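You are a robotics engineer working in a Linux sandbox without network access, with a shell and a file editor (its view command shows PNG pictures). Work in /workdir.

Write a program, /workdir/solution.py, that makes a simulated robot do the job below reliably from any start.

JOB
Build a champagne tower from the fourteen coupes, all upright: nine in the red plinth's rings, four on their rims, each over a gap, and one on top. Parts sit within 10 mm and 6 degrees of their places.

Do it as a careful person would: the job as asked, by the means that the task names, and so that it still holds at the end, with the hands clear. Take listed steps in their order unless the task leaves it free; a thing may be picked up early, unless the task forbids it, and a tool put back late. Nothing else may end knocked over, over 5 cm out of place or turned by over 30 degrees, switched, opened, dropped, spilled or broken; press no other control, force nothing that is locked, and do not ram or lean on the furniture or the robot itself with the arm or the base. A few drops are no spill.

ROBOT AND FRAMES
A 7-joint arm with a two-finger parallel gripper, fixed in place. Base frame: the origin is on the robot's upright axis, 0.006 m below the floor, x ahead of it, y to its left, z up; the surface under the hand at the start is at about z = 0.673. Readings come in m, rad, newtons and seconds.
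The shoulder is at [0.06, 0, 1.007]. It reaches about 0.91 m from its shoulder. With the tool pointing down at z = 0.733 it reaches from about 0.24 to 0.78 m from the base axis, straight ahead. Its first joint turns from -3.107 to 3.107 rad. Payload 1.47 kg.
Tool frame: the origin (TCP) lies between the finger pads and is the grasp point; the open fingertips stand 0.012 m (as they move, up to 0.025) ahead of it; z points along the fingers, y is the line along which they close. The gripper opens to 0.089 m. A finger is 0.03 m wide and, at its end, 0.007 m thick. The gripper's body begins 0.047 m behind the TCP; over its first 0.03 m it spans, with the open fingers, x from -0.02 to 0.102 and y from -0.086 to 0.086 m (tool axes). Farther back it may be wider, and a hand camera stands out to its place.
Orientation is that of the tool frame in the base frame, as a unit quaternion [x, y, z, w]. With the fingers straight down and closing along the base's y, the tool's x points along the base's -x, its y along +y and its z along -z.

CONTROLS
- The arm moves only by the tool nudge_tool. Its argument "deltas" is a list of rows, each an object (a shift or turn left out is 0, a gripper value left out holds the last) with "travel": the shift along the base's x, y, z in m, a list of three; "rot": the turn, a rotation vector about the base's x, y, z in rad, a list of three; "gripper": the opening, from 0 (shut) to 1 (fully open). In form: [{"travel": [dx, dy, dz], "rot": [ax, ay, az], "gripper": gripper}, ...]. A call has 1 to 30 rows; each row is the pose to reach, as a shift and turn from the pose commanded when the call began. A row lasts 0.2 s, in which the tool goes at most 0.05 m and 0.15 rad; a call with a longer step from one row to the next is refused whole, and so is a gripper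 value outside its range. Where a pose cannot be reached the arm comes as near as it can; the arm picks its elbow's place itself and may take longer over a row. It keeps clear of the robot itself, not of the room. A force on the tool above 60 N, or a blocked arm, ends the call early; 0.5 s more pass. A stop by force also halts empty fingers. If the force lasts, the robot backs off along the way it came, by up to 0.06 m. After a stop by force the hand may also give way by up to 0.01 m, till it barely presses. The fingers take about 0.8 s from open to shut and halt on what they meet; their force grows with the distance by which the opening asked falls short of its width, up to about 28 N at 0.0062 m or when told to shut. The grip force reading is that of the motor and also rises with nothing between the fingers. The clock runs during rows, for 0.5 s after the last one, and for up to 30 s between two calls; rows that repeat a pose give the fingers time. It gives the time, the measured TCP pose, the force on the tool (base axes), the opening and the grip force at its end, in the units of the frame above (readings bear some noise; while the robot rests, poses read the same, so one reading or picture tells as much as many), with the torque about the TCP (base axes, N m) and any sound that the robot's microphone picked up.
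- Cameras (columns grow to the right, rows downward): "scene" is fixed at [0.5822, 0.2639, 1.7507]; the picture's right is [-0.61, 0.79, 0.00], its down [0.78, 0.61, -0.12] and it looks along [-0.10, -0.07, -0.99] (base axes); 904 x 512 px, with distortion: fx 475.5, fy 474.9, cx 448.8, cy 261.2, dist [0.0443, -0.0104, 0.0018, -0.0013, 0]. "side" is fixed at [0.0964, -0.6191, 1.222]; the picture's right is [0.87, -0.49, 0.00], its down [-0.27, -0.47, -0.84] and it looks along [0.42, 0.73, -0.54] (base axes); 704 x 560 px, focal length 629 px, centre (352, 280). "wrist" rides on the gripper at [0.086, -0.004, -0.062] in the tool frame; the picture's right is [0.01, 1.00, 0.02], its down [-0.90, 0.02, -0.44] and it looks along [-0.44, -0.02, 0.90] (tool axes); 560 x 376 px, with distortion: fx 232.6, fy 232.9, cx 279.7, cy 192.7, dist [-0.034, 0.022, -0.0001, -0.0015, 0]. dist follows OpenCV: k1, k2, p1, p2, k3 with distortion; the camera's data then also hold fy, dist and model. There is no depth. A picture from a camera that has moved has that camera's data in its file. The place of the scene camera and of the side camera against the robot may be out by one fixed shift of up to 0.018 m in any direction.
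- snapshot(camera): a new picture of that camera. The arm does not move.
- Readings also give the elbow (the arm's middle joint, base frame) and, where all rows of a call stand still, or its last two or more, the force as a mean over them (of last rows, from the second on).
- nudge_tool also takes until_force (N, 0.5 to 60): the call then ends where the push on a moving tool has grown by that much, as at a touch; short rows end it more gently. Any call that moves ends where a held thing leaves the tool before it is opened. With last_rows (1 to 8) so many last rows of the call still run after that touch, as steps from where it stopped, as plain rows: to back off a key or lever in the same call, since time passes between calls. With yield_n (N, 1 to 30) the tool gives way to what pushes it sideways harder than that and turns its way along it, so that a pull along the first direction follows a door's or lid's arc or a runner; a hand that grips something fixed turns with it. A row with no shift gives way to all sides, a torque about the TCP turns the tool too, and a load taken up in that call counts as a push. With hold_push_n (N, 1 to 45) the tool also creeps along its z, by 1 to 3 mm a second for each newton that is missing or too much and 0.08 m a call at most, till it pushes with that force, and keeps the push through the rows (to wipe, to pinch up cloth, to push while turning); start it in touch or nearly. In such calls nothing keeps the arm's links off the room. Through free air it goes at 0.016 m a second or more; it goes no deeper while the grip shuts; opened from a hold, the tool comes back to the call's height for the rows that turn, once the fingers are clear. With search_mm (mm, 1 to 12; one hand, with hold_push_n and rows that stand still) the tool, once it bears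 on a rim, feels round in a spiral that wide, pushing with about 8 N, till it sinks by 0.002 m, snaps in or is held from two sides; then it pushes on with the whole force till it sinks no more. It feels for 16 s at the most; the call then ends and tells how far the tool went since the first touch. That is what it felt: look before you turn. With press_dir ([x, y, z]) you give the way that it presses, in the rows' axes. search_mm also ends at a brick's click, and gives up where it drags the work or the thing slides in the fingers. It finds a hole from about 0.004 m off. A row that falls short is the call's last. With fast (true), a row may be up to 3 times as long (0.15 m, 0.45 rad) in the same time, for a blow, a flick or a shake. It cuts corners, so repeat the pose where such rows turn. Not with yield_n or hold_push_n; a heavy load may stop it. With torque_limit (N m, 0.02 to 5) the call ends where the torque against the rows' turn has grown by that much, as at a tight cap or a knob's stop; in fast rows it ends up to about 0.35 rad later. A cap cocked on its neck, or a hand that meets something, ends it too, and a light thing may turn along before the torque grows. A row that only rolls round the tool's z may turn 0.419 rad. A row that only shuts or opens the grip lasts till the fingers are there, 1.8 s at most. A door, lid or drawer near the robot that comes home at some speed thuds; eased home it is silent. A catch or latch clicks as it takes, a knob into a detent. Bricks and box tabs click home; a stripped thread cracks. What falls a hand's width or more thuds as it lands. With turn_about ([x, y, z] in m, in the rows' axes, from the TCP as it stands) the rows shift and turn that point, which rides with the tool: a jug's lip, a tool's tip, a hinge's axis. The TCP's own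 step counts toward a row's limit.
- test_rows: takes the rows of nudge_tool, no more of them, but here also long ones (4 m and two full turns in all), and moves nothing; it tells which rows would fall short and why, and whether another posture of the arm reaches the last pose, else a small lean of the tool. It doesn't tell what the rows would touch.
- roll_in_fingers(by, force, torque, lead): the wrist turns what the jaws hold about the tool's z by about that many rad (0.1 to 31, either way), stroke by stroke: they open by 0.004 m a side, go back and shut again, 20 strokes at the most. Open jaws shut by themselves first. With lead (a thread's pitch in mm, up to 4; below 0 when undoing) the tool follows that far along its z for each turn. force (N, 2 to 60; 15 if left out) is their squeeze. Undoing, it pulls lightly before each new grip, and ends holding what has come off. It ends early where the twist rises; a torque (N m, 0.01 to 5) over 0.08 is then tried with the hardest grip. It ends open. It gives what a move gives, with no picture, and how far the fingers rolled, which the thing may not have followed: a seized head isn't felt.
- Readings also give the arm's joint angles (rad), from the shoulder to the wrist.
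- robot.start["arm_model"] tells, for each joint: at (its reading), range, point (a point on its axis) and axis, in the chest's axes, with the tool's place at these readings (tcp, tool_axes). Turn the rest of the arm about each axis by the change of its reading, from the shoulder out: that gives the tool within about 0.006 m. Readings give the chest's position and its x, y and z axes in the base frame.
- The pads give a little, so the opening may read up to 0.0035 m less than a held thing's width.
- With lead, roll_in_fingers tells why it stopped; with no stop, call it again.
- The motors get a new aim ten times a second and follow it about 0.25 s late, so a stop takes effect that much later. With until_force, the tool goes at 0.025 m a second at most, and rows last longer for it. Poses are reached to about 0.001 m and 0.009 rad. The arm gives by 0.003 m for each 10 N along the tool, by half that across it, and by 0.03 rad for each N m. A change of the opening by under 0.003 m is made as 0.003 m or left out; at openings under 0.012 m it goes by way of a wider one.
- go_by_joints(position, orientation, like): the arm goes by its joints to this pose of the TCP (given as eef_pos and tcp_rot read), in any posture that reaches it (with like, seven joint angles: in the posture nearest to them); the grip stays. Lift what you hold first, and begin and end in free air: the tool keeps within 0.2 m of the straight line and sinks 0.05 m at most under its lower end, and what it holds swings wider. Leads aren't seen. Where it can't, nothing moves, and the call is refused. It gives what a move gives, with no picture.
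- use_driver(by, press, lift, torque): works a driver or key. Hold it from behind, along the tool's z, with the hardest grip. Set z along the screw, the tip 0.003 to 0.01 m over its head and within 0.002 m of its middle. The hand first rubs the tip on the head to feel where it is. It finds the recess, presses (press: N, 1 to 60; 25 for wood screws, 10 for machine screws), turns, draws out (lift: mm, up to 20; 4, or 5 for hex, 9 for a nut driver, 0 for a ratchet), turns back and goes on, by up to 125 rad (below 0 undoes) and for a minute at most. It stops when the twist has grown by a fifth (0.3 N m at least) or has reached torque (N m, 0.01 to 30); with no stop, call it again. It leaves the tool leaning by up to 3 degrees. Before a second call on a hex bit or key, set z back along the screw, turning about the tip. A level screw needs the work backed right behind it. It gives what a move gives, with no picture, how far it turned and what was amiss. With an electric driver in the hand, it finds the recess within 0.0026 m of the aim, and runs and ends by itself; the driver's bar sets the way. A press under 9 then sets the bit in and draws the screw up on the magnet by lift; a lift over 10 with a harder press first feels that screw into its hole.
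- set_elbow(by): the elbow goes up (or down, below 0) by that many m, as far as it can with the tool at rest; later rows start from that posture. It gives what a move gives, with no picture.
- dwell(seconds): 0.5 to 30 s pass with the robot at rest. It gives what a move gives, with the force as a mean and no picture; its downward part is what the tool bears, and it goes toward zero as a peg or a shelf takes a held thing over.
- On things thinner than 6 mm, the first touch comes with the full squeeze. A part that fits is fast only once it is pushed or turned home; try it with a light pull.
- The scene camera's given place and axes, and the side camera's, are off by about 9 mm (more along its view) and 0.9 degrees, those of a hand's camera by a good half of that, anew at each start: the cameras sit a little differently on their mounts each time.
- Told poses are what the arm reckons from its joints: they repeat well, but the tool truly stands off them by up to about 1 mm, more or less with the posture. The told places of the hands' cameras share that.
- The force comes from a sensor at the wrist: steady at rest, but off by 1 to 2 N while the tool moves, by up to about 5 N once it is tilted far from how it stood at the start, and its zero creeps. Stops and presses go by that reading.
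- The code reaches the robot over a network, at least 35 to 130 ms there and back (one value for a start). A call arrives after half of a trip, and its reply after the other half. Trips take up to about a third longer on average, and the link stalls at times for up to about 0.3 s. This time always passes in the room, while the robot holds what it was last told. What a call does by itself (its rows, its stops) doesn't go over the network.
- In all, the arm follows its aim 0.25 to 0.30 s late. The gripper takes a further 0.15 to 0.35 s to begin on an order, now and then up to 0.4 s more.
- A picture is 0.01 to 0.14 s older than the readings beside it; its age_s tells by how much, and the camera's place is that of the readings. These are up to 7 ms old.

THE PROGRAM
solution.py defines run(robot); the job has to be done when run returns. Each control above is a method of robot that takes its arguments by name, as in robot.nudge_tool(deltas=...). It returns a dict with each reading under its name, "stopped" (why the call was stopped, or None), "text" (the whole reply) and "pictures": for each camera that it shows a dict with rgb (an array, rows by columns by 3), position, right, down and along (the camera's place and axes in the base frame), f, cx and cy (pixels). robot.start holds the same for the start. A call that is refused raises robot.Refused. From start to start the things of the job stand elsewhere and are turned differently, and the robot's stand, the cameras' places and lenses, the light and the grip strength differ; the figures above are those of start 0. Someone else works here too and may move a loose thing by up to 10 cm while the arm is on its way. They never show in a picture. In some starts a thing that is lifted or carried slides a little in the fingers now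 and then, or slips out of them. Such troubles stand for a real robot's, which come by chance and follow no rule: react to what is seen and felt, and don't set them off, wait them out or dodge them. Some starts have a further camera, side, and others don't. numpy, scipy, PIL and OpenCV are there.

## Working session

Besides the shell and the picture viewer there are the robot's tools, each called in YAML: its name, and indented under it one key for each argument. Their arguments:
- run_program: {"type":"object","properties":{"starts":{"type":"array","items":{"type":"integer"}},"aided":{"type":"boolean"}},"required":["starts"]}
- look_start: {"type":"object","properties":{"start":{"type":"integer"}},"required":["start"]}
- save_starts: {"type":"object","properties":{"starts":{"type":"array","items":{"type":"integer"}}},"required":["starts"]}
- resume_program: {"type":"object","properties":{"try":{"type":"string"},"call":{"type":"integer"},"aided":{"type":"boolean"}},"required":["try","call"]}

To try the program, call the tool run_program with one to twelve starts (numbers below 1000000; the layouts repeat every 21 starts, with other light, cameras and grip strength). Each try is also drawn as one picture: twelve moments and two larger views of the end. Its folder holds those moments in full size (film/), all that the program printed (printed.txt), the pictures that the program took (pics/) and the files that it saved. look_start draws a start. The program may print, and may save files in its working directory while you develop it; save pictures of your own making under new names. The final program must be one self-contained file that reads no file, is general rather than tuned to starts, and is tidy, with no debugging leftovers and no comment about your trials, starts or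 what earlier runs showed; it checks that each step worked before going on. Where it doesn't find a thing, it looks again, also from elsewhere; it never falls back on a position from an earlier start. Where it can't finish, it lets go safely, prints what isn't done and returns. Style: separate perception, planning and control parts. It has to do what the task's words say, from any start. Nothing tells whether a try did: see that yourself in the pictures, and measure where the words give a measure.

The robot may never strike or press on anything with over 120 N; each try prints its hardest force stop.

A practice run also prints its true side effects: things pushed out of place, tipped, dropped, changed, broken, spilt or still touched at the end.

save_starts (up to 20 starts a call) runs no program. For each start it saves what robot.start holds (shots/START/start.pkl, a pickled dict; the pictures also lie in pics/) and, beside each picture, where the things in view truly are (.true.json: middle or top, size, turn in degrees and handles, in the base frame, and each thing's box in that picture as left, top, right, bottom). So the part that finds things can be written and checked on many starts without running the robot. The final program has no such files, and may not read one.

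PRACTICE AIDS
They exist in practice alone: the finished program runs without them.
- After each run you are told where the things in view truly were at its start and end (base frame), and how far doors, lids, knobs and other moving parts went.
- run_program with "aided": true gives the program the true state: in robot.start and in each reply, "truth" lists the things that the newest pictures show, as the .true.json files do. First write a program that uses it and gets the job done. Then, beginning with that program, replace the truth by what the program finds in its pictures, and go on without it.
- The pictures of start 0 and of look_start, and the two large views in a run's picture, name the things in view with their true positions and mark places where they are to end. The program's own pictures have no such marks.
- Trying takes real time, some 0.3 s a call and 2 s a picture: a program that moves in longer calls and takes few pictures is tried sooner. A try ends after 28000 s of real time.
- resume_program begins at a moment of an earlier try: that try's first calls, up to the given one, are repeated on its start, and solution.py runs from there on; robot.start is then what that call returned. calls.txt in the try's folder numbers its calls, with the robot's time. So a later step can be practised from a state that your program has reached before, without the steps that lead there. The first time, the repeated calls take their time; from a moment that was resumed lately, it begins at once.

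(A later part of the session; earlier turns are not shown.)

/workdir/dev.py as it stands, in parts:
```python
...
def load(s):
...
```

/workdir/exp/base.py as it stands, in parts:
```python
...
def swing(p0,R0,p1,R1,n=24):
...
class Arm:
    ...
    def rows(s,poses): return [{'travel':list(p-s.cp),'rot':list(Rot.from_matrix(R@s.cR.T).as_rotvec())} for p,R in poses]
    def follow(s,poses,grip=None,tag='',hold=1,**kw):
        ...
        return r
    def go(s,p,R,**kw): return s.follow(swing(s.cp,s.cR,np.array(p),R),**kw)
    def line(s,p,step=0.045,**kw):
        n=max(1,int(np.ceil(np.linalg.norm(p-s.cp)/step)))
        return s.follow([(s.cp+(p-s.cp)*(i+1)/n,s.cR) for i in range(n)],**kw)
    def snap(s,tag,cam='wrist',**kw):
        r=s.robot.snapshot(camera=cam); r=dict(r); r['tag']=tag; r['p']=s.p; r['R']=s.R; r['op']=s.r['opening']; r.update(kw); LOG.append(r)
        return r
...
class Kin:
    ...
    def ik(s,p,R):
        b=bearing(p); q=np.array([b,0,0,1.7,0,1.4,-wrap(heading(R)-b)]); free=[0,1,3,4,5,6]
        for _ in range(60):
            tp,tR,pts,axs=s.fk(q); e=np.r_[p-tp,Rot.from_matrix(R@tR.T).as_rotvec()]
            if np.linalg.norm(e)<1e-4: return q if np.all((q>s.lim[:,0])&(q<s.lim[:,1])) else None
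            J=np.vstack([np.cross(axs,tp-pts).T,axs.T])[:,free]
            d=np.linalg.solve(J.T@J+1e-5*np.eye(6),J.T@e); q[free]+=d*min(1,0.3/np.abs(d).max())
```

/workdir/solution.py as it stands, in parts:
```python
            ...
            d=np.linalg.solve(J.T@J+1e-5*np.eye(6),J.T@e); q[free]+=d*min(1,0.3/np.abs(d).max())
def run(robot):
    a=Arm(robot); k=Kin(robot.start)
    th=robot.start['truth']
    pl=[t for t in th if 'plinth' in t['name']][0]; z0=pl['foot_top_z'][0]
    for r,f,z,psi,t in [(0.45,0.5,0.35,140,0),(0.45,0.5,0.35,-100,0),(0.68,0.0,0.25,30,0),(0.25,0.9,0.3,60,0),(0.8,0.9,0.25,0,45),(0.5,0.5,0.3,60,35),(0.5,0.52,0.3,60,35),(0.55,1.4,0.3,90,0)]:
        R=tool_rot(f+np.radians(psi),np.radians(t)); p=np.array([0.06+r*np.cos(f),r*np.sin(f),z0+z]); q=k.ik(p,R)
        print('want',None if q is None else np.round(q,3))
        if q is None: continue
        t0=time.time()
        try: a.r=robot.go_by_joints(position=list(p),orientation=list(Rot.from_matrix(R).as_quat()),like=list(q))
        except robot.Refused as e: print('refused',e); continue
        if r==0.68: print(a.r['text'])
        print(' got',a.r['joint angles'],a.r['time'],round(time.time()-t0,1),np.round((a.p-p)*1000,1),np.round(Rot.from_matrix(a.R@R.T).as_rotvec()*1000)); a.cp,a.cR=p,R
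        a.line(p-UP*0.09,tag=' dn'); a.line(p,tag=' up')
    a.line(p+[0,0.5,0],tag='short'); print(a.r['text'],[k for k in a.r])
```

```bash
cd /workdir; sed 's/F \[.*op [0-9.]* //' $(ls -d runs/*_start2 | tail -1)/printed.txt | head -36 | cut -c1-220
```

```text
want [ 0.501 -0.057  0.     2.12   0.     1.078 -2.443]
 got [0.515, -0.056, -0.012, 2.121, -0.005, 1.079, -2.442] 2.2 1.0 [-0.5  0.3 -0.5] [-6. -1.  4.]
 dn t 3.4 err [ 0.1 -0.6  0.1] [-4. -2.  4.] span 0.390 q [0.508, 0.063, -0.009, 2.258, -0.005, 0.82, -2.443] None
 up t 4.6 err [-0.4  0.3 -0.1] [-4. -4.  4.] span 0.425 q [0.503, -0.059, 0.0, 2.122, -0.005, 1.077, -2.442] None
want [ 0.501 -0.056  0.     2.12   0.     1.078  1.746]
 got [0.36, -0.056, 0.14, 2.121, 0.007, 1.08, 1.744] 10.0 2.2 [-0.1  0.3 -0.1] [-2.  1. -2.]
 dn t 11.2 err [0.1 0.6 0.1] [-2.  1. -2.] span 0.390 q [0.36, 0.066, 0.143, 2.255, -0.016, 0.822, 1.761] None
 up t 12.3 err [-0.3  0.3  0.3] [-3. -0. -2.] span 0.425 q [0.354, -0.058, 0.145, 2.121, 0.007, 1.08, 1.742] None
want [ 1.000e-03  8.610e-01  0.000e+00  1.072e+00  0.000e+00  1.208e+00
 -5.230e-01]
time: 15.6
eef_pos: [0.7401, -0.0009, 0.8615]
tcp_rot: [0.966, 0.258, -0.002, -0.002]
ft_force: [-0.1, 0.0, 0.0]
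moment: [-0.01, -0.01, 0.0]
opening: 0.0888
grip_force: 0.1
joint angles: [-0.01, 0.869, 0.014, 1.059, -0.009, 1.218, -0.518]
elbow: [0.3181, -0.002, 1.1559]
chest position: [-0.0002, -0.0002, 1.0069]
chest axes: [[1.0, -0.0001, 0.0], [0.0001, 1.0, 0.0], [0.0, 0.0, 1.0]]
 got [-0.01, 0.869, 0.014, 1.059, -0.009, 1.218, -0.518] 15.6 1.5 [ 0.1 -0.9 -0.5] [ 3.  5. -2.]
 dn t 16.8 err [ 0.  -0.1 -0.5] [ 3.  5. -4.] span 0.604 q [-0.01, 0.974, 0.016, 1.136, -0.012, 1.037, -0.517] None
 up t 18.0 err [-0.1  0.   0.6] [ 2. -1. -4.] span 0.613 q [-0.01, 0.859, 0.017, 1.075, -0.012, 1.206, -0.515] None
want [ 0.901 -0.758  0.     2.831 -0.     1.068 -1.047]
 got [0.895, -0.759, 0.007, 2.833, 0.002, 1.068, -1.049] 20.7 1.3 [-0.2  0.4  0.2] [-2. -3.  2.]
 dn t 21.9 err [-0.1 -0.2  0.4] [-3. -1.  1.] span 0.185 q [0.894, -0.525, 0.01, 2.986, 0.003, 0.681, -1.049] None
 up t 23.0 err [-0.2 -0.3  0. ] [-1. -2.  1.] span 0.231 q [0.892, -0.761, 0.009, 2.833, 0.005, 1.07, -1.051] None
want [ 9.000e-01  9.000e-01  0.000e+00  1.383e+00 -1.000e-03  7.300e-02
  1.000e-03]
 got [0.895, 0.899, 0.005, 1.386, -0.009, 0.068, 0.005] 25.7 1.3 [0.4 0.2 0.4] [ 5. -1. -0.]
 dn t 26.8 err [ 0.   0.  -0.5] [ 4. -2.  2.] span 0.583 q [0.895, 1.096, 0.003, 1.312, -0.012, -0.056, 0.007] None
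 up t 28.0 err [ 0.2 -0.3  0.3] [ 3. -0.  2.] span 0.572 q [0.894, 0.899, 0.007, 1.388, -0.014, 0.068, 0.009] None
want [ 0.31   0.072  0.     2.228  0.84   0.816 -1.824]
 got [0.3, 0.07, 0.009, 2.229, 0.84, 0.815, -1.822] 30.8 1.3 [ 0.2 -0.3  0.5] [-0.  0. -1.]
 dn t 32.0 err [-0.4 -0.2 -0.2] [ 1.  2. -1.] span 0.371 q [0.29, 0.262, 0.049, 2.253, 1.023, 0.665, -2.053] None
```

```bash
cd /workdir; python3 -c "
import pickle,cv2,numpy as np
L=pickle.load(open('runs/004_start8/log.pkl','rb'))
g=lambda t:[r['pictures']['wrist']['rgb'][...,::-1] for r in L if r['tag']==t]
h=g('held');v=g('hover');s=g('survey');c=g('cal')
cv2.imwrite('z.png',np.vstack([np.hstack([h[2],h[5],h[8]]),np.hstack([v[0],v[1],v[3]]),np.hstack([s[2],s[9],c[1]])]))
"
```

```text
(no output)
```

View /workdir/z.png

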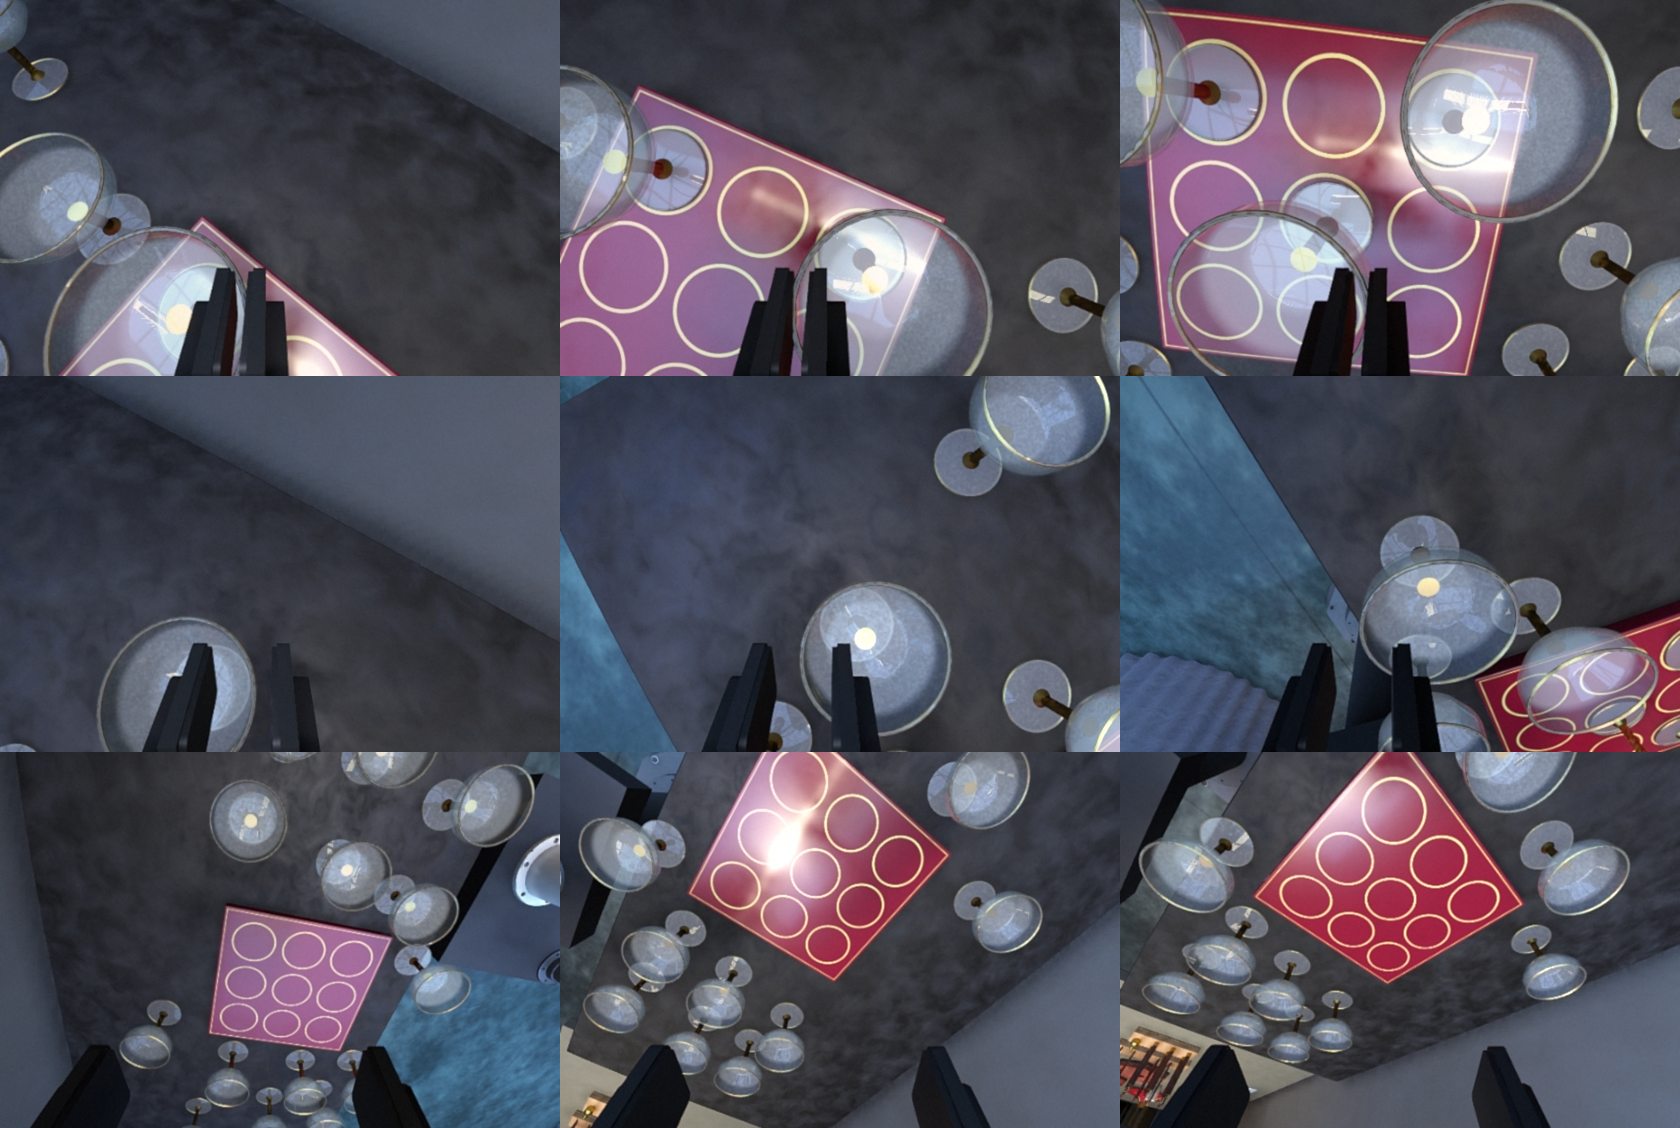

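```bash
cd /workdir; python3 - <<'E'
s=open('runs/004_start8/solution.py').read()
base=open('exp/base.py').read()
body=s[s.index('def run(robot):'):]
base=base.replace("LOG=[]","LOG=[]\nimport builtins\n_f=open('out.txt','w')\ndef print(*a): builtins.print(*a,file=_f,flush=True)")
base=base.replace("    def go(s,p,R,**kw): return s.follow(swing(s.cp,s.cR,np.array(p),R),**kw)","""    def go(s,p,R,**kw):
        q=Kin(s.robot.start).ik(p,R)
        if q is None: print('NOIK',kw); return s.follow(swing(s.cp,s.cR,np.array(p),R),**kw)
        s.r=s.robot.go_by_joints(position=list(p),orientation=list(Rot.from_matrix(R).as_quat()),like=list(q)); s.cp,s.cR=p,R
        kw['hold']=0
        return s.follow([(p,R)],**kw)""")
body=body.replace("if psi==140: print(robot.test_rows(deltas=a.rows([(p,R),(p+[0.5,0,0],R)])))","pass").replace("[50,30,15,0,0],[0.016,0.016,0.016,0.012,0.016]","[50,30,20,10,0],[0.016,0.016,0.016,0.014,0.012]").replace("abs(psi)>0.9","abs(psi)>(0.4 if t>0.6 else 0.9)")
open('solution.py','w').write(base+body)
E
```

```text
(no output)
```

run_program:
  starts: [1,2,3,10,15,19,16,18]
  aided: true

```text
start 1: the program ran to its end; ended at 176 s after 167 calls; force stops 0; side effects: none; picture: runs/006_start1/film.png
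truly, at the start (base frame, m): red plinth middle [0.373, 0.244, 0.874], turned 124.0 degrees; champagne coupe middle [0.124, 0.305, 0.921], turned 170.0 degrees; champagne coupe middle [0.695, -0.051, 0.921], turned 3.0 degrees; champagne coupe middle [0.211, 0.422, 0.921], turned 32.0 degrees; champagne coupe middle [0.551, 0.083, 0.921], turned -71.0 degrees; champagne coupe middle [0.357, 0.516, 0.921], turned 153.0 degrees; champagne coupe middle [0.595, 0.422, 0.921], turned -99.0 degrees; champagne coupe middle [0.078, 0.434, 0.921], turned 40.0 degrees; champagne coupe middle [0.471, -0.059, 0.921], turned 43.0 degrees; champagne coupe middle [0.215, 0.673, 0.921], turned 110.0 degrees; champagne coupe middle [0.597, -0.084, 0.921], turned -132.0 degrees; champagne coupe middle [-0.066, 0.503, 0.921], turned 1.0 degrees; champagne coupe middle [0.77, 0.086, 0.921], turned 5.0 degrees; champagne coupe middle [0.008, 0.592, 0.921], turned -47.0 degrees; champagne coupe middle [0.685, 0.161, 0.921], turned 82.0 degrees
truly, at the end (base frame, m): red plinth middle [0.373, 0.244, 0.874], turned 124.0 degrees; champagne coupe middle [0.124, 0.305, 0.921], turned 170.0 degrees; champagne coupe middle [0.695, -0.051, 0.921], turned 3.0 degrees; champagne coupe middle [0.211, 0.422, 0.921], turned 32.0 degrees; champagne coupe middle [0.551, 0.083, 0.921], turned -71.0 degrees; champagne coupe middle [0.352, 0.117, 0.94], turned 136.0 degrees; champagne coupe middle [0.378, 0.242, 0.94], turned -100.0 degrees; champagne coupe middle [0.078, 0.434, 0.921], turned 40.0 degrees; champagne coupe middle [0.471, -0.059, 0.921], turned 43.0 degrees; champagne coupe middle [0.49, 0.224, 0.94], turned 59.0 degrees; champagne coupe middle [0.597, -0.084, 0.921], turned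 -132.0 degrees; champagne coupe middle [-0.066, 0.503, 0.921], turned 1.0 degrees; champagne coupe middle [0.399, 0.362, 0.94], turned 45.0 degrees; champagne coupe middle [0.008, 0.592, 0.921], turned -47.0 degrees; champagne coupe middle [0.251, 0.271, 0.94], turned 113.0 degrees

start 2: the program crashed; ended at 39 s after 44 calls; force stops 0; side effects: none; picture: runs/006_start2/film.png
truly, at the start (base frame, m): red plinth middle [0.529, 0.39, 0.62], turned 114.0 degrees; champagne coupe middle [0.103, 0.337, 0.656], turned -119.0 degrees; champagne coupe middle [0.369, 0.098, 0.656], turned -122.0 degrees; champagne coupe middle [0.204, 0.385, 0.656], turned 34.0 degrees; champagne coupe middle [0.478, 0.147, 0.656], turned -33.0 degrees; champagne coupe middle [0.318, 0.452, 0.656], turned -16.0 degrees; champagne coupe middle [0.478, 0.003, 0.656], turned 95.0 degrees; champagne coupe middle [0.218, 0.244, 0.656], turned 173.0 degrees; champagne coupe middle [0.569, -0.093, 0.656], turned -176.0 degrees; champagne coupe middle [0.405, 0.61, 0.656], turned -47.0 degrees; champagne coupe middle [0.554, 0.096, 0.656], turned -51.0 degrees; champagne coupe middle [0.122, 0.637, 0.656], turned -34.0 degrees; champagne coupe middle [0.636, 0.147, 0.656], turned 71.0 degrees; champagne coupe middle [0.135, 0.5, 0.656], turned -127.0 degrees; champagne coupe middle [0.411, 0.242, 0.656], turned 151.0 degrees
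truly, at the end (base frame, m): red plinth middle [0.529, 0.39, 0.62], turned 114.0 degrees; champagne coupe middle [0.103, 0.337, 0.656], turned -119.0 degrees; champagne coupe middle [0.369, 0.098, 0.656], turned -122.0 degrees; champagne coupe middle [0.204, 0.385, 0.656], turned 34.0 degrees; champagne coupe middle [0.478, 0.147, 0.656], turned -33.0 degrees; champagne coupe middle [0.318, 0.452, 0.656], turned -16.0 degrees; champagne coupe middle [0.478, 0.003, 0.656], turned 95.0 degrees; champagne coupe middle [0.218, 0.244, 0.656], turned 173.0 degrees; champagne coupe middle [0.569, -0.093, 0.656], turned -176.0 degrees; champagne coupe middle [0.405, 0.61, 0.656], turned -47.0 degrees; champagne coupe middle [0.554, 0.096, 0.656], turned -51.0 degrees; champagne coupe middle [0.122, 0.637, 0.656], turned -34.0 degrees; champagne coupe middle [0.636, 0.147, 0.656], turned 71.0 degrees; champagne coupe middle [0.135, 0.5, 0.656], turned -127.0 degrees; champagne coupe middle [0.411, 0.242, 0.656], turned 151.0 degrees
Traceback (most recent call last):
  File "solution.py", line 79, in run
    try: go(robot)
         ~~^^^^^^^
  File "solution.py", line 98, in go
    a.go(p,R,tag=f'survey {an}'); a.snap('survey')
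    ~~~~^^^^^^^^^^^^^^^^^^^^^^^^
  File "solution.py", line 51, in go
    s.r=s.robot.go_by_joints(position=list(p),orientation=list(Rot.from_matrix(R).as_quat()),like=list(q)); s.cp,s.cR=p,R
        ~~~~~~~~~~~~~~~~~~~~^^^^^^^^^^^^^^^^^^^^^^^^^^^^^^^^^^^^^^^^^^^^^^^^^^^^^^^^^^^^^^^^^^^^^^^^^^^^^^
Refused: it found no way there; nothing moved

start 3: the program ran to its end; ended at 176 s after 167 calls; force stops 0; side effects: none; picture: runs/006_start3/film.png
truly, at the start (base frame, m): red plinth middle [0.659, 0.19, 0.699], turned 79.0 degrees; champagne coupe middle [0.396, 0.72, 0.74], turned 22.0 degrees; champagne coupe middle [0.441, 0.131, 0.74], turned -107.0 degrees; champagne coupe middle [0.722, 0.46, 0.74], turned -40.0 degrees; champagne coupe middle [0.428, -0.163, 0.74], turned 99.0 degrees; champagne coupe middle [0.593, 0.649, 0.74], turned -157.0 degrees; champagne coupe middle [0.606, -0.245, 0.74], turned -116.0 degrees; champagne coupe middle [0.4, 0.295, 0.74], turned -39.0 degrees; champagne coupe middle [0.403, -0.061, 0.74], turned -70.0 degrees; champagne coupe middle [0.471, 0.572, 0.74], turned 79.0 degrees; champagne coupe middle [0.524, -0.042, 0.74], turned -99.0 degrees; champagne coupe middle [0.565, 0.441, 0.74], turned -86.0 degrees; champagne coupe middle [0.645, -0.067, 0.74], turned -7.0 degrees; champagne coupe middle [0.356, 0.549, 0.74], turned -70.0 degrees; champagne coupe middle [0.473, -0.32, 0.74], turned 22.0 degrees
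truly, at the end (base frame, m): red plinth middle [0.659, 0.19, 0.699], turned 79.0 degrees; champagne coupe middle [0.396, 0.72, 0.74], turned 22.0 degrees; champagne coupe middle [0.441, 0.131, 0.74], turned -107.0 degrees; champagne coupe middle [0.725, 0.094, 0.756], turned -70.0 degrees; champagne coupe middle [0.428, -0.163, 0.74], turned 99.0 degrees; champagne coupe middle [0.765, 0.257, 0.756], turned 175.0 degrees; champagne coupe middle [0.606, -0.245, 0.74], turned -116.0 degrees; champagne coupe middle [0.4, 0.295, 0.74], turned -39.0 degrees; champagne coupe middle [0.403, -0.061, 0.74], turned -70.0 degrees; champagne coupe middle [0.663, 0.183, 0.756], turned 31.0 degrees; champagne coupe middle [0.524, -0.042, 0.74], turned -99.0 degrees; champagne coupe middle [0.587, 0.301, 0.756], turned -97.0 degrees; champagne coupe middle [0.645, -0.067, 0.74], turned -7.0 degrees; champagne coupe middle [0.558, 0.111, 0.756], turned -117.0 degrees; champagne coupe middle [0.473, -0.32, 0.74], turned 22.0 degrees

start 10: the program ran to its end; ended at 185 s after 167 calls; force stops 0; side effects: none; picture: runs/006_start10/film.png
truly, at the start (base frame, m): red plinth middle [0.535, 0.001, 0.742], turned -170.0 degrees; champagne coupe middle [0.34, 0.093, 0.781], turned 27.0 degrees; champagne coupe middle [0.41, -0.204, 0.781], turned 168.0 degrees; champagne coupe middle [0.649, 0.339, 0.781], turned 148.0 degrees; champagne coupe middle [0.335, -0.119, 0.781], turned -103.0 degrees; champagne coupe middle [0.383, 0.476, 0.781], turned -55.0 degrees; champagne coupe middle [0.562, -0.193, 0.781], turned -94.0 degrees; champagne coupe middle [0.238, 0.33, 0.781], turned 78.0 degrees; champagne coupe middle [0.381, -0.364, 0.781],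 turned -45.0 degrees; champagne coupe middle [0.287, 0.204, 0.781], turned -113.0 degrees; champagne coupe middle [0.472, -0.336, 0.781], turned 58.0 degrees; champagne coupe middle [0.548, 0.248, 0.781], turned 110.0 degrees; champagne coupe middle [0.639, -0.316, 0.781], turned -52.0 degrees; champagne coupe middle [0.24, 0.429, 0.781], turned 2.0 degrees; champagne coupe middle [0.601, -0.427, 0.781], turned 31.0 degrees
truly, at the end (base frame, m): red plinth middle [0.535, 0.001, 0.742], turned -170.0 degrees; champagne coupe middle [0.34, 0.093, 0.781], turned 27.0 degrees; champagne coupe middle [0.41, -0.204, 0.781], turned 168.0 degrees; champagne coupe middle [0.591, 0.086, 0.797], turned 125.0 degrees; champagne coupe middle [0.335, -0.119, 0.781], turned -103.0 degrees; champagne coupe middle [0.479, -0.076, 0.797], turned -99.0 degrees; champagne coupe middle [0.562, -0.193, 0.781], turned -94.0 degrees; champagne coupe middle [0.238, 0.33, 0.781], turned 78.0 degrees; champagne coupe middle [0.381, -0.364, 0.781], turned -45.0 degrees; champagne coupe middle [0.287, 0.204, 0.781], turned -113.0 degrees; champagne coupe middle [0.472, -0.336, 0.781], turned 58.0 degrees; champagne coupe middle [0.455, 0.053, 0.797], turned 90.0 degrees; champagne coupe middle [0.541, -0.001, 0.797], turned -31.0 degrees; champagne coupe middle [0.24, 0.429, 0.781], turned 2.0 degrees; champagne coupe middle [0.617, -0.056, 0.797], turned 64.0 degrees

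start 15: the program ran to its end; ended at 165 s after 150 calls; force stops 0; side effects: none; picture: runs/006_start15/film.png
truly, at the start (base frame, m): red plinth middle [0.571, 0.158, 0.647], turned -82.0 degrees; champagne coupe middle [0.388, 0.328, 0.685], turned 99.0 degrees; champagne coupe middle [0.423, -0.034, 0.685], turned 16.0 degrees; champagne coupe middle [0.493, 0.329, 0.685], turned 6.0 degrees; champagne coupe middle [0.565, -0.048, 0.685], turned -85.0 degrees; champagne coupe middle [0.657, 0.366, 0.685], turned -175.0 degrees; champagne coupe middle [0.743, -0.014, 0.685], turned 107.0 degrees; champagne coupe middle [0.401, 0.534, 0.685], turned 64.0 degrees; champagne coupe middle [0.448, -0.156, 0.685], turned 128.0 degrees; champagne coupe middle [0.46, 0.414, 0.685], turned -3.0 degrees; champagne coupe middle [0.554, -0.167, 0.685], turned -75.0 degrees; champagne coupe middle [0.657, 0.515, 0.685], turned -11.0 degrees; champagne coupe middle [0.672, -0.214, 0.685], turned -83.0 degrees; champagne coupe middle [0.531, 0.621, 0.685], turned -8.0 degrees; champagne coupe middle [0.538, -0.298, 0.685], turned -164.0 degrees
truly, at the end (base frame, m): red plinth middle [0.571, 0.158, 0.647], turned -82.0 degrees; champagne coupe middle [0.388, 0.328, 0.685], turned 99.0 degrees; champagne coupe middle [0.423, -0.034, 0.685], turned 16.0 degrees; champagne coupe middle [0.493, 0.329, 0.685], turned 6.0 degrees; champagne coupe middle [0.565, -0.048, 0.685], turned -85.0 degrees; champagne coupe middle [0.573, 0.157, 0.7], turned 171.0 degrees; champagne coupe middle [0.481, 0.231, 0.7], turned 144.0 degrees; champagne coupe middle [0.401, 0.534, 0.685], turned 64.0 degrees; champagne coupe middle [0.448, -0.156, 0.685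], turned 128.0 degrees; champagne coupe middle [0.46, 0.414, 0.685], turned -3.0 degrees; champagne coupe middle [0.554, -0.167, 0.685], turned -75.0 degrees; champagne coupe middle [0.641, 0.248, 0.7], turned -28.0 degrees; champagne coupe middle [0.504, 0.064, 0.7], turned -55.0 degrees; champagne coupe middle [0.554, 0.527, 0.685], turned -9.0 degrees; champagne coupe middle [0.538, -0.298, 0.685], turned -164.0 degrees

start 19: the program ran to its end; ended at 192 s after 167 calls; force stops 0; side effects: none; picture: runs/006_start19/film.png
truly, at the start (base frame, m): red plinth middle [0.431, 0.109, 0.856], turned -47.0 degrees; champagne coupe middle [0.093, 0.234, 0.902], turned -39.0 degrees; champagne coupe middle [0.528, -0.144, 0.902], turned -154.0 degrees; champagne coupe middle [0.521, 0.408, 0.902], turned 139.0 degrees; champagne coupe middle [0.884, -0.064, 0.902], turned -81.0 degrees; champagne coupe middle [0.186, 0.174, 0.902], turned 46.0 degrees; champagne coupe middle [0.685, 0.0, 0.902], turned 129.0 degrees; champagne coupe middle [0.258, 0.316, 0.902], turned -153.0 degrees; champagne coupe middle [0.58, -0.275, 0.902], turned -141.0 degrees; champagne coupe middle [0.192, 0.526, 0.902], turned -53.0 degrees; champagne coupe middle [0.694, -0.188, 0.902], turned 130.0 degrees; champagne coupe middle [0.351, 0.46, 0.902], turned -169.0 degrees; champagne coupe middle [0.681, 0.216, 0.902], turned -170.0 degrees; champagne coupe middle [0.024, 0.409, 0.902], turned 140.0 degrees; champagne coupe middle [0.779, -0.265, 0.902], turned 94.0 degrees
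truly, at the end (base frame, m): red plinth middle [0.431, 0.109, 0.856], turned -47.0 degrees; champagne coupe middle [0.093, 0.234, 0.902], turned -39.0 degrees; champagne coupe middle [0.528, -0.144, 0.902], turned -154.0 degrees; champagne coupe middle [0.521, 0.408, 0.902], turned 139.0 degrees; champagne coupe middle [0.563, 0.098, 0.92], turned -65.0 degrees; champagne coupe middle [0.186, 0.174, 0.902], turned 46.0 degrees; champagne coupe middle [0.303, 0.106, 0.92], turned -167.0 degrees; champagne coupe middle [0.258, 0.316, 0.902], turned -153.0 degrees; champagne coupe middle [0.58, -0.275, 0.902], turned -141.0 degrees; champagne coupe middle [0.192, 0.526, 0.902], turned -53.0 degrees; champagne coupe middle [0.438, 0.105, 0.92], turned 156.0 degrees; champagne coupe middle [0.351, 0.46, 0.902], turned -169.0 degrees; champagne coupe middle [0.429, -0.016, 0.92], turned 160.0 degrees; champagne coupe middle [0.024, 0.409, 0.902], turned 140.0 degrees; champagne coupe middle [0.435, 0.242, 0.92], turned 136.0 degrees

start 16: the program ran to its end; ended at 195 s after 167 calls; force stops 0; side effects: none; picture: runs/006_start16/film.png
truly, at the start (base frame, m): red plinth middle [0.491, 0.184, 0.799], turned -48.0 degrees; champagne coupe middle [0.361, 0.324, 0.836], turned -58.0 degrees; champagne coupe middle [0.537, -0.045, 0.836], turned 139.0 degrees; champagne coupe middle [0.363, 0.064, 0.836], turned 132.0 degrees; champagne coupe middle [0.638, 0.048, 0.836], turned 128.0 degrees; champagne coupe middle [0.552, 0.383, 0.836], turned -175.0 degrees; champagne coupe middle [0.764, 0.279, 0.836], turned 73.0 degrees; champagne coupe middle [0.202, 0.365, 0.836], turned 76.0 degrees; champagne coupe middle [0.787, -0.097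, 0.836], turned -147.0 degrees; champagne coupe middle [0.292, 0.535, 0.836], turned -67.0 degrees; champagne coupe middle [0.631, -0.151, 0.836], turned -10.0 degrees; champagne coupe middle [0.567, 0.488, 0.836], turned -106.0 degrees; champagne coupe middle [0.713, -0.04, 0.836], turned 10.0 degrees; champagne coupe middle [0.161, 0.521, 0.836], turned -150.0 degrees; champagne coupe middle [0.714, -0.283, 0.836], turned -61.0 degrees
truly, at the end (base frame, m): red plinth middle [0.491, 0.184, 0.799], turned -48.0 degrees; champagne coupe middle [0.361, 0.324, 0.836], turned -58.0 degrees; champagne coupe middle [0.537, -0.045, 0.836], turned 139.0 degrees; champagne coupe middle [0.363, 0.064, 0.836], turned 132.0 degrees; champagne coupe middle [0.638, 0.048, 0.836], turned 128.0 degrees; champagne coupe middle [0.552, 0.383, 0.836], turned -175.0 degrees; champagne coupe middle [0.595, 0.179, 0.851], turned 71.0 degrees; champagne coupe middle [0.202, 0.365, 0.836], turned 76.0 degrees; champagne coupe middle [0.498, 0.288, 0.851], turned -104.0 degrees; champagne coupe middle [0.292, 0.535, 0.836], turned -67.0 degrees; champagne coupe middle [0.631, -0.151, 0.836], turned -10.0 degrees; champagne coupe middle [0.485, 0.083, 0.851], turned -108.0 degrees; champagne coupe middle [0.39, 0.185, 0.851], turned 45.0 degrees; champagne coupe middle [0.161, 0.521, 0.836], turned -150.0 degrees; champagne coupe middle [0.492, 0.183, 0.851], turned -15.0 degrees

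start 18: the program ran to its end; ended at 196 s after 167 calls; force stops 0; side effects: none; picture: runs/006_start18/film.png
truly, at the start (base frame, m): red plinth middle [0.463, 0.01, 0.753], turned -84.0 degrees; champagne coupe middle [0.31, 0.322, 0.794], turned 178.0 degrees; champagne coupe middle [0.32, -0.211, 0.794], turned -76.0 degrees; champagne coupe middle [0.465, 0.244, 0.794], turned -81.0 degrees; champagne coupe middle [0.344, -0.516, 0.794], turned 130.0 degrees; champagne coupe middle [0.65, 0.4, 0.794], turned -50.0 degrees; champagne coupe middle [0.722, 0.003, 0.794], turned -19.0 degrees; champagne coupe middle [0.236, 0.057, 0.794], turned -90.0 degrees; champagne coupe middle [0.472, -0.217, 0.794], turned -83.0 degrees; champagne coupe middle [0.711, 0.189, 0.794], turned -92.0 degrees; champagne coupe middle [0.616, -0.262, 0.794], turned -97.0 degrees; champagne coupe middle [0.488, 0.375, 0.794], turned 172.0 degrees; champagne coupe middle [0.63, -0.363, 0.794], turned -73.0 degrees; champagne coupe middle [0.334, 0.549, 0.794], turned -180.0 degrees; champagne coupe middle [0.478, -0.492, 0.794], turned 174.0 degrees
truly, at the end (base frame, m): red plinth middle [0.463, 0.01, 0.753], turned -84.0 degrees; champagne coupe middle [0.31, 0.322, 0.794], turned 178.0 degrees; champagne coupe middle [0.32, -0.211, 0.794], turned -76.0 degrees; champagne coupe middle [0.465, 0.244, 0.794], turned -81.0 degrees; champagne coupe middle [0.344, -0.516, 0.794], turned 130.0 degrees; champagne coupe middle [0.564, -0.074, 0.81], turned -95.0 degrees; champagne coupe middle [0.388, -0.086, 0.81], turned -26.0 degrees; champagne coupe middle [0.236, 0.057, 0.794], turned -90.0 degrees; champagne coupe middle [0.472, -0.217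, 0.794], turned -83.0 degrees; champagne coupe middle [0.544, 0.11, 0.81], turned -95.0 degrees; champagne coupe middle [0.616, -0.262, 0.794], turned -97.0 degrees; champagne coupe middle [0.488, 0.375, 0.794], turned 172.0 degrees; champagne coupe middle [0.463, 0.007, 0.81], turned -38.0 degrees; champagne coupe middle [0.334, 0.549, 0.794], turned -180.0 degrees; champagne coupe middle [0.367, 0.084, 0.81], turned -122.0 degrees
```

```bash
cd /workdir; mkdir -p src; cat > exp/p1.py <<'E'
import cv2
import numpy as np
from scipy.optimize import least_squares
from scipy.spatial.transform import Rotation
UP=np.array([0,0,1.])
def turn(v): return Rotation.from_rotvec(v).as_matrix()
class View:
    def __init__(self, picture):
        self.rgb = np.asarray(picture['rgb'])
        self.told_axes = Rotation.from_matrix(np.column_stack([picture[k] for k in ('right', 'down', 'along')])).as_matrix()
        self.told_place = np.array(picture['position'], float)
        self.axes, self.place = self.told_axes, self.told_place
        self.f = picture['f']
        self.matrix = np.array([[self.f, 0, picture['cx']], [0, picture.get('fy', self.f), picture['cy']], [0, 0, 1]])
        self.dist = np.array(picture.get('dist', np.zeros(5)), float)
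    def correct(self, error):
        self.place = self.told_place + self.told_axes @ error[:3]
        self.axes = self.told_axes @ turn(error[3:])
        return self
    def project(self, points):
        local = (points - self.place) @ self.axes
        depth = np.maximum(local[..., 2], 1e-3)
        x, y = local[..., 0] / depth, local[..., 1] / depth
        k1, k2, p1, p2, k3 = self.dist
        r = np.minimum(x * x + y * y, 2.5)
        gain = 1 + r * (k1 + r * (k2 + r * k3))
        u = x * gain + 2 * p1 * x * y + p2 * (r + 2 * x * x)
        v = y * gain + p1 * (r + 2 * y * y) + 2 * p2 * x * y
        return np.stack([u, v], -1) * np.diag(self.matrix)[:2] + self.matrix[:2, 2]
    def rays(self, pixels):
        flat = cv2.undistortPoints(np.asarray(pixels, float).reshape(-1, 1, 2), self.matrix, self.dist)[:, 0]
        return np.column_stack([flat, np.ones(len(flat))]) @ self.axes.T
    def on_level(self, pixels, z):
        rays = self.rays(pixels)
        return self.place + rays * ((z - self.place[2]) / rays[:, 2:])
def find_rings(view):
    green = cv2.GaussianBlur(view.rgb[..., 1], (0, 0), 0.6)
    lines = cv2.morphologyEx(green, cv2.MORPH_TOPHAT, np.ones((9, 9), np.uint8))
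    contours, tree = cv2.findContours((lines > 22).astype(np.uint8), cv2.RETR_CCOMP, cv2.CHAIN_APPROX_NONE)
    level = view.place[2] - 1
    found = []
    for contour, links in zip(contours, tree[0] if contours else []):
        if links[3] < 0 or len(contour) < 30:
            continue
        pixels = contour[:, 0]
        inner = np.round(0.6 * pixels + 0.4 * pixels.mean(0)).astype(int)
        colour = np.median(view.rgb[inner[:, 1], inner[:, 0]], axis=0)
        points = view.on_level(pixels, level)[:, :2]
        centre = np.linalg.lstsq(np.column_stack([2 * points, np.ones(len(points))]), (points ** 2).sum(1), rcond=None)[0][:2]
        radii = np.linalg.norm(points - centre, axis=1)
        if colour[0] > 1.15 * colour[1] and radii.std() < 0.04 * radii.mean():
            found.append([*centre, radii.mean()])
    if len(found) < 5:
        return None
    found = np.array(found)
    found = found[np.abs(found[:, 2] / np.median(found[:, 2]) - 1) < 0.15]
    spots = found[:, 0] + 1j * found[:, 1]
    steps = (spots[:, None] - spots).ravel()
    steps = steps[np.abs(np.abs(steps) / np.median(found[:, 2]) - 2.55) < 0.45]
    if len(steps) < 6:
        return None
    step = np.median(np.abs(steps)) * np.exp(0.25j * np.angle((steps ** 4).sum()))
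    cells = (spots - spots[np.abs(spots - spots.mean()).argmin()]) / step
    good = np.abs(cells - np.round(cells)) < 0.15
    cells, spots = np.round(cells[good]), spots[good]
    if len(cells) < 5 or np.ptp(cells.real) != 2 or np.ptp(cells.imag) != 2:
        return None
    cells -= cells.real.min() + 1 + 1j * (cells.imag.min() + 1)
    pixels = view.project(np.column_stack([spots.real, spots.imag, np.full(len(spots), level)]))
    return cells, pixels, step, (spots - cells * step).mean()
def calibrate(views, extra=False):
    seen=[(v,find_rings(v)) for v in views]; seen=[(v,r) for v,r in seen if r]
    v,(c,px,step,mid)=seen[0]
    yaw=np.angle(step); d=0.08/abs(step)
    C=v.place+(np.array([mid.real,mid.imag,v.place[2]-1])-v.place)*d
    obs=[(v,c*1j**np.round((np.angle(s)-yaw)/(np.pi/2)),px) for v,(c,px,s,m) in seen]
    def res(x):
        out=[]
        for v,c,px in obs:
            q=x[0]+1j*x[1]+c*x[4]*np.exp(1j*x[3])
            u=v.correct(x[5:11]).project(np.column_stack([q.real,q.imag,np.full(len(q),x[2])]))
            if extra: u=(u-v.matrix[:2,2])*(1+x[11])+v.matrix[:2,2]+x[12:14]
            out.append((u-px).ravel())
        return np.concatenate(out+[x[5:8]/0.006,x[8:11]/0.012])
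    r=least_squares(res,np.r_[C,yaw,0.08,np.zeros(9 if extra else 6)],loss='soft_l1',x_scale='jac')
    return r.x,np.sqrt(np.mean(r.fun**2)),[len(o[1]) for o in obs]
E
cat > exp/t1.py <<'E'
import sys,glob,pickle; sys.path.insert(0,'exp')
from p1 import *
np.set_printoptions(precision=1,suppress=True,linewidth=200)
for d in sorted(glob.glob('runs/006*')+['runs/004_start8']):
    L=pickle.load(open(d+'/log.pkl','rb')); pl=[t for t in L[0]['truth'] if 'plinth' in t['name']][0]
    for tags,ex in [(('cal',),0),(('cal','survey'),0),(('cal','survey'),1)]:
        V=[View(r['pictures']['wrist']) for r in L if r['tag'] in tags]
        x,e,n=calibrate(V,ex)
        print(d[9:],'dC',(x[:3]-np.r_[pl['centre'][:2],pl['foot_top_z'][1]])*1e3,'p/S %.4f'%(x[4]/pl['size'][0]),'m',x[5:11]*1e3,'rms %.2f'%e,n if not ex else np.r_[x[11]*1e3,x[12:]])
E
python3 exp/t1.py; grep -h 'NOIK' runs/006*/out.txt; tail -2 runs/006_start2/out.txt
```

```text
start8 dC [-0.1  0.4 -0.6] p/S 0.3076 m [ 3.5 -0.5 -0.   1.7  5.1 -3.9] rms 0.16 [7, 9, 8, 7, 7, 7, 9, 9]
start8 dC [-0.1  0.4 -0.6] p/S 0.3036 m [ 3.8 -0.8  4.9  2.4  4.9 -9.2] rms 0.15 [7, 9, 8, 7, 7, 7, 9, 9, 5, 9, 7, 9, 9, 6]
start8 dC [-0.1  0.4 -0.8] p/S 0.3037 m [ 3.3 -0.7  1.3 -2.2  2.7 -8.7] rms 0.14 [ 9.  -0.9  1.3]
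start1 dC [-0.5 -0.6  0.1] p/S 0.2981 m [-2.3  2.8  0.3  5.3  0.1  1.9] rms 0.15 [7, 9, 5, 9, 7]
start1 dC [-0.4 -0.6  0. ] p/S 0.3025 m [-2.3  4.6 -4.8  8.2 -0.6  5.2] rms 0.18 [7, 9, 5, 9, 7, 5, 9, 5, 5, 9]
start1 dC [-0.4 -0.6  0. ] p/S 0.3025 m [-2.4  4.5 -4.3  9.5 -0.8  5.2] rms 0.18 [-1.2 -0.1 -0.4]
start10 dC [-0.6 -0.4 -0.9] p/S 0.3021 m [-2.5  3.5  0.4 -2.9 -1.1  2.1] rms 0.14 [9, 9, 9, 8]
start10 dC [-0.6 -0.5 -0.8] p/S 0.3029 m [-4.   4.2 -1.1 -1.9  2.9  0.3] rms 0.16 [9, 9, 9, 8, 9, 6, 9, 7]
start10 dC [-0.6 -0.5 -0.6] p/S 0.3028 m [-4.1  4.1  0.2  0.7  1.6  0.4] rms 0.15 [-3.  -0.4 -0.8]
start15 dC [-0.6 -0.4  0.6] p/S 0.3008 m [-0.5 -1.7 -0.1  0.3 -2.6  1.4] rms 0.14 [7, 9, 5, 7, 9, 9]
start15 dC [-0.6 -0.4  0.6] p/S 0.3027 m [-0.5 -1.5 -2.3  0.  -2.3 -1.6] rms 0.14 [7, 9, 5, 7, 9, 9, 6, 9, 7, 5, 9]
start15 dC [-0.6 -0.4  0.6] p/S 0.3027 m [-0.7 -1.4 -1.6  0.8 -3.6 -1.3] rms 0.14 [-1.8 -0.5 -0.2]
start16 dC [-0.2 -0.9 -0.2] p/S 0.3066 m [-3.   0.7  0.2  7.6 -4.2  1.5] rms 0.16 [8, 7, 9, 5, 5, 9, 9]
start16 dC [-0.2 -0.9 -0.1] p/S 0.3032 m [-3.5  0.7  4.4  8.9 -2.9  4. ] rms 0.17 [8, 7, 9, 5, 5, 9, 9, 9, 8, 8]
start16 dC [-0.2 -0.9 -0.3] p/S 0.3034 m [-3.5  1.1  0.6  2.5 -1.7  3.9] rms 0.15 [8.3 0.4 2.2]
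start18 dC [-0.5  0.4  0.2] p/S 0.3131 m [-0.5  4.2  0.5  0.1 -6.8 -0.2] rms 0.17 [7, 8, 6, 6, 9, 7]
start18 dC [-0.5  0.4  0.3] p/S 0.3030 m [  1.1   3.3  12.3   1.8 -11.8   4.6] rms 0.23 [7, 8, 6, 6, 9, 7, 6, 9, 6, 9]
start18 dC [-0.5  0.4  0. ] p/S 0.3032 m [  1.1   3.4   7.7  -5.6 -12.    4.5] rms 0.20 [11.  -0.1  2.4]
start19 dC [ 0.  -0.2 -0.2] p/S 0.3062 m [ 3.6 -1.6 -0.3  1.5 -0.1  1.2] rms 0.16 [7, 8, 6, 8, 5, 9]
start19 dC [-0.  -0.2 -0.1] p/S 0.3026 m [ 3.4 -2.1  4.1  1.5  1.1 -3. ] rms 0.17 [7, 8, 6, 8, 5, 9, 6, 9, 6, 6, 8]
start19 dC [-0.  -0.2 -0.3] p/S 0.3027 m [ 2.9 -2.4  1.1 -0.6  0.3 -2.9] rms 0.15 [ 7.7 -0.5  0.3]
start2 dC [1.4 0.4 0.4] p/S 0.3016 m [-0.7  1.1  0.1 -3.3  1.2 -2.3] rms 0.15 [9, 9, 8, 8, 7, 9, 9]
start2 dC [1.5 0.4 0.4] p/S 0.3029 m [-1.5  0.9 -1.5 -4.3  4.  -6.3] rms 0.15 [9, 9, 8, 8, 7, 9, 9, 9, 9]
start2 dC [1.5 0.4 0.4] p/S 0.3027 m [-1.6  0.4 -0.2 -1.2  3.3 -6.3] rms 0.14 [-1.8 -0.2 -1. ]
start3 dC [ 0.2  0.9 -0.2] p/S 0.3057 m [-0.7  2.7  0.2 -3.  -4.5 -2.2] rms 0.12 [8, 9, 7, 9, 8]
start3 dC [ 0.2  0.9 -0.2] p/S 0.3027 m [-1.6  2.8  3.9 -1.7 -1.7 -6.4] rms 0.13 [8, 9, 7, 9, 8, 7, 9, 8, 9, 6]
start3 dC [ 0.2  0.9 -0.3] p/S 0.3028 m [-1.6  2.5  2.  -4.  -1.8 -6.3] rms 0.12 [ 4.9 -0.   0.5]
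survey 25 t 37.2 err [-0.2  0.4  0.1] [-2.  0.  3.] span 0.461 F [0.0, 0.0, 0.1] [0.01, 0.04, 0.14] op 0.0888 q [1.098, 0.126, 0.035, 1.963, -0.005, 1.054, 1.574] None
survey 50 t 39.3 err [-0.4 -0.1 -0.1] [-2.  0. -4.] span 0.461 F [0.0, 0.0, -0.1] [-0.05, 0.01, 0.04] op 0.0888 q [1.515, 0.124, 0.054, 1.965, -0.009, 1.054, 1.581] None
```

```bash
cd /workdir; cat > exp/t2.py <<'E'
import sys,glob,pickle; sys.path.insert(0,'exp')
from p1 import *
np.set_printoptions(precision=1,suppress=True,linewidth=200)
rows=[]
for d in ['runs/006_start3','runs/006_start15','runs/006_start1']:
    L=pickle.load(open(d+'/log.pkl','rb')); pl=[t for t in L[0]['truth'] if 'plinth' in t['name']][0]
    x,e,n=calibrate([View(r['pictures']['wrist']) for r in L if r['tag'] in ('cal','survey')])
    off=x[:3]-np.r_[pl['centre'][:2],pl['foot_top_z'][1]]; s=x[4]/0.08
    # radial-gradient energy in (radius, height), averaged round the axis and over views
    rr=np.arange(0,0.045,0.00025); hh=np.arange(-0.1,1.1,0.005); th=np.linspace(0,2*np.pi,48,endpoint=False)
    acc=np.zeros((len(hh),len(rr)));cnt=0
    for r in L:
        if r['tag'] not in ('hover','placed','down','cal'): continue
        v=View(r['pictures']['wrist']).correct(x[5:11]); im=np.sqrt(v.rgb.astype(np.float32))
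        gx=cv2.Sobel(im,-1,1,0);gy=cv2.Sobel(im,-1,0,1); a=(gx*gx-gy*gy).sum(2);b=2*(gx*gy).sum(2);t=(gx*gx+gy*gy).sum(2)+20
        F=np.dstack([a,b])/t[...,None]**0.75
        for c in r['truth']:
            if 'coupe' not in c['name']: continue
            C=np.r_[c['centre'][:2],c['foot_top_z'][0]]+off; H=c['size'][2]
            u=v.project(np.array([C,C+UP*H]))
            if np.linalg.norm(C-v.place)>0.33 or (u<30).any() or (u>[530,346]).any(): continue
            P=C+np.stack(np.broadcast_arrays(rr[None,:,None]*s*np.cos(th),rr[None,:,None]*s*np.sin(th),hh[:,None,None]*H),-1)
            U=v.project(P); T=np.roll(U,1,2)-np.roll(U,-1,2); T=T[...,0]+1j*T[...,1]; T=-(T/(abs(T)+1e-9))**2
            U=U.reshape(len(hh),-1,2).astype(np.float32)
            f=cv2.remap(F,U[...,0],U[...,1],cv2.INTER_LINEAR).reshape(len(hh),len(rr),48,2)
            acc+=(f[...,0]*T.real+f[...,1]*T.imag).mean(2);cnt+=1
    print(d,cnt,s,H)
    acc/=cnt
    for name,(r0,r1),(h0,h1) in [('rim_o',(.0372,.042),(.9,1.1)),('rim_i',(.033,.0372),(.9,1.1)),('foot',(.025,.034),(-.1,.15)),('knob',(.0055,.011),(-.05,.2)),('disc',(.004,.011),(.45,.8))]:
        m=acc*((rr>r0)&(rr<r1))*((hh>h0)&(hh<h1))[:,None]; i,j=np.unravel_index(m.argmax(),m.shape); print('  ',name,'r %.4f h %.3f  %.2f'%(rr[j],hh[i],m.max()))
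    rows.append(cv2.resize(np.clip(acc[::-1]/acc.max()*300,0,255).astype(np.uint8),None,fx=2,fy=3))
cv2.imwrite('z.png',np.hstack(rows))
E
python3 exp/t2.py
```

```text
runs/006_start3 21 1.101140241912015 0.097
   rim_o r 0.0387 h 1.010  2.63
   rim_i r 0.0370 h 1.005  2.23
   foot r 0.0310 h 0.035  2.29
   knob r 0.0077 h 0.070  1.16
   disc r 0.0070 h 0.575  1.19
runs/006_start15 20 0.9912285029574318 0.091
   rim_o r 0.0387 h 0.980  1.96
   rim_i r 0.0370 h 0.990  1.60
   foot r 0.0310 h 0.020  1.77
   knob r 0.0077 h 0.060  1.52
   disc r 0.0067 h 0.555  1.27
runs/006_start1 21 1.0625302446370728 0.113
   rim_o r 0.0387 h 0.975  2.23
   rim_i r 0.0370 h 0.995  2.09
   foot r 0.0310 h 0.030  1.89
   knob r 0.0077 h 0.060  1.75
   disc r 0.0070 h 0.555  1.68
```

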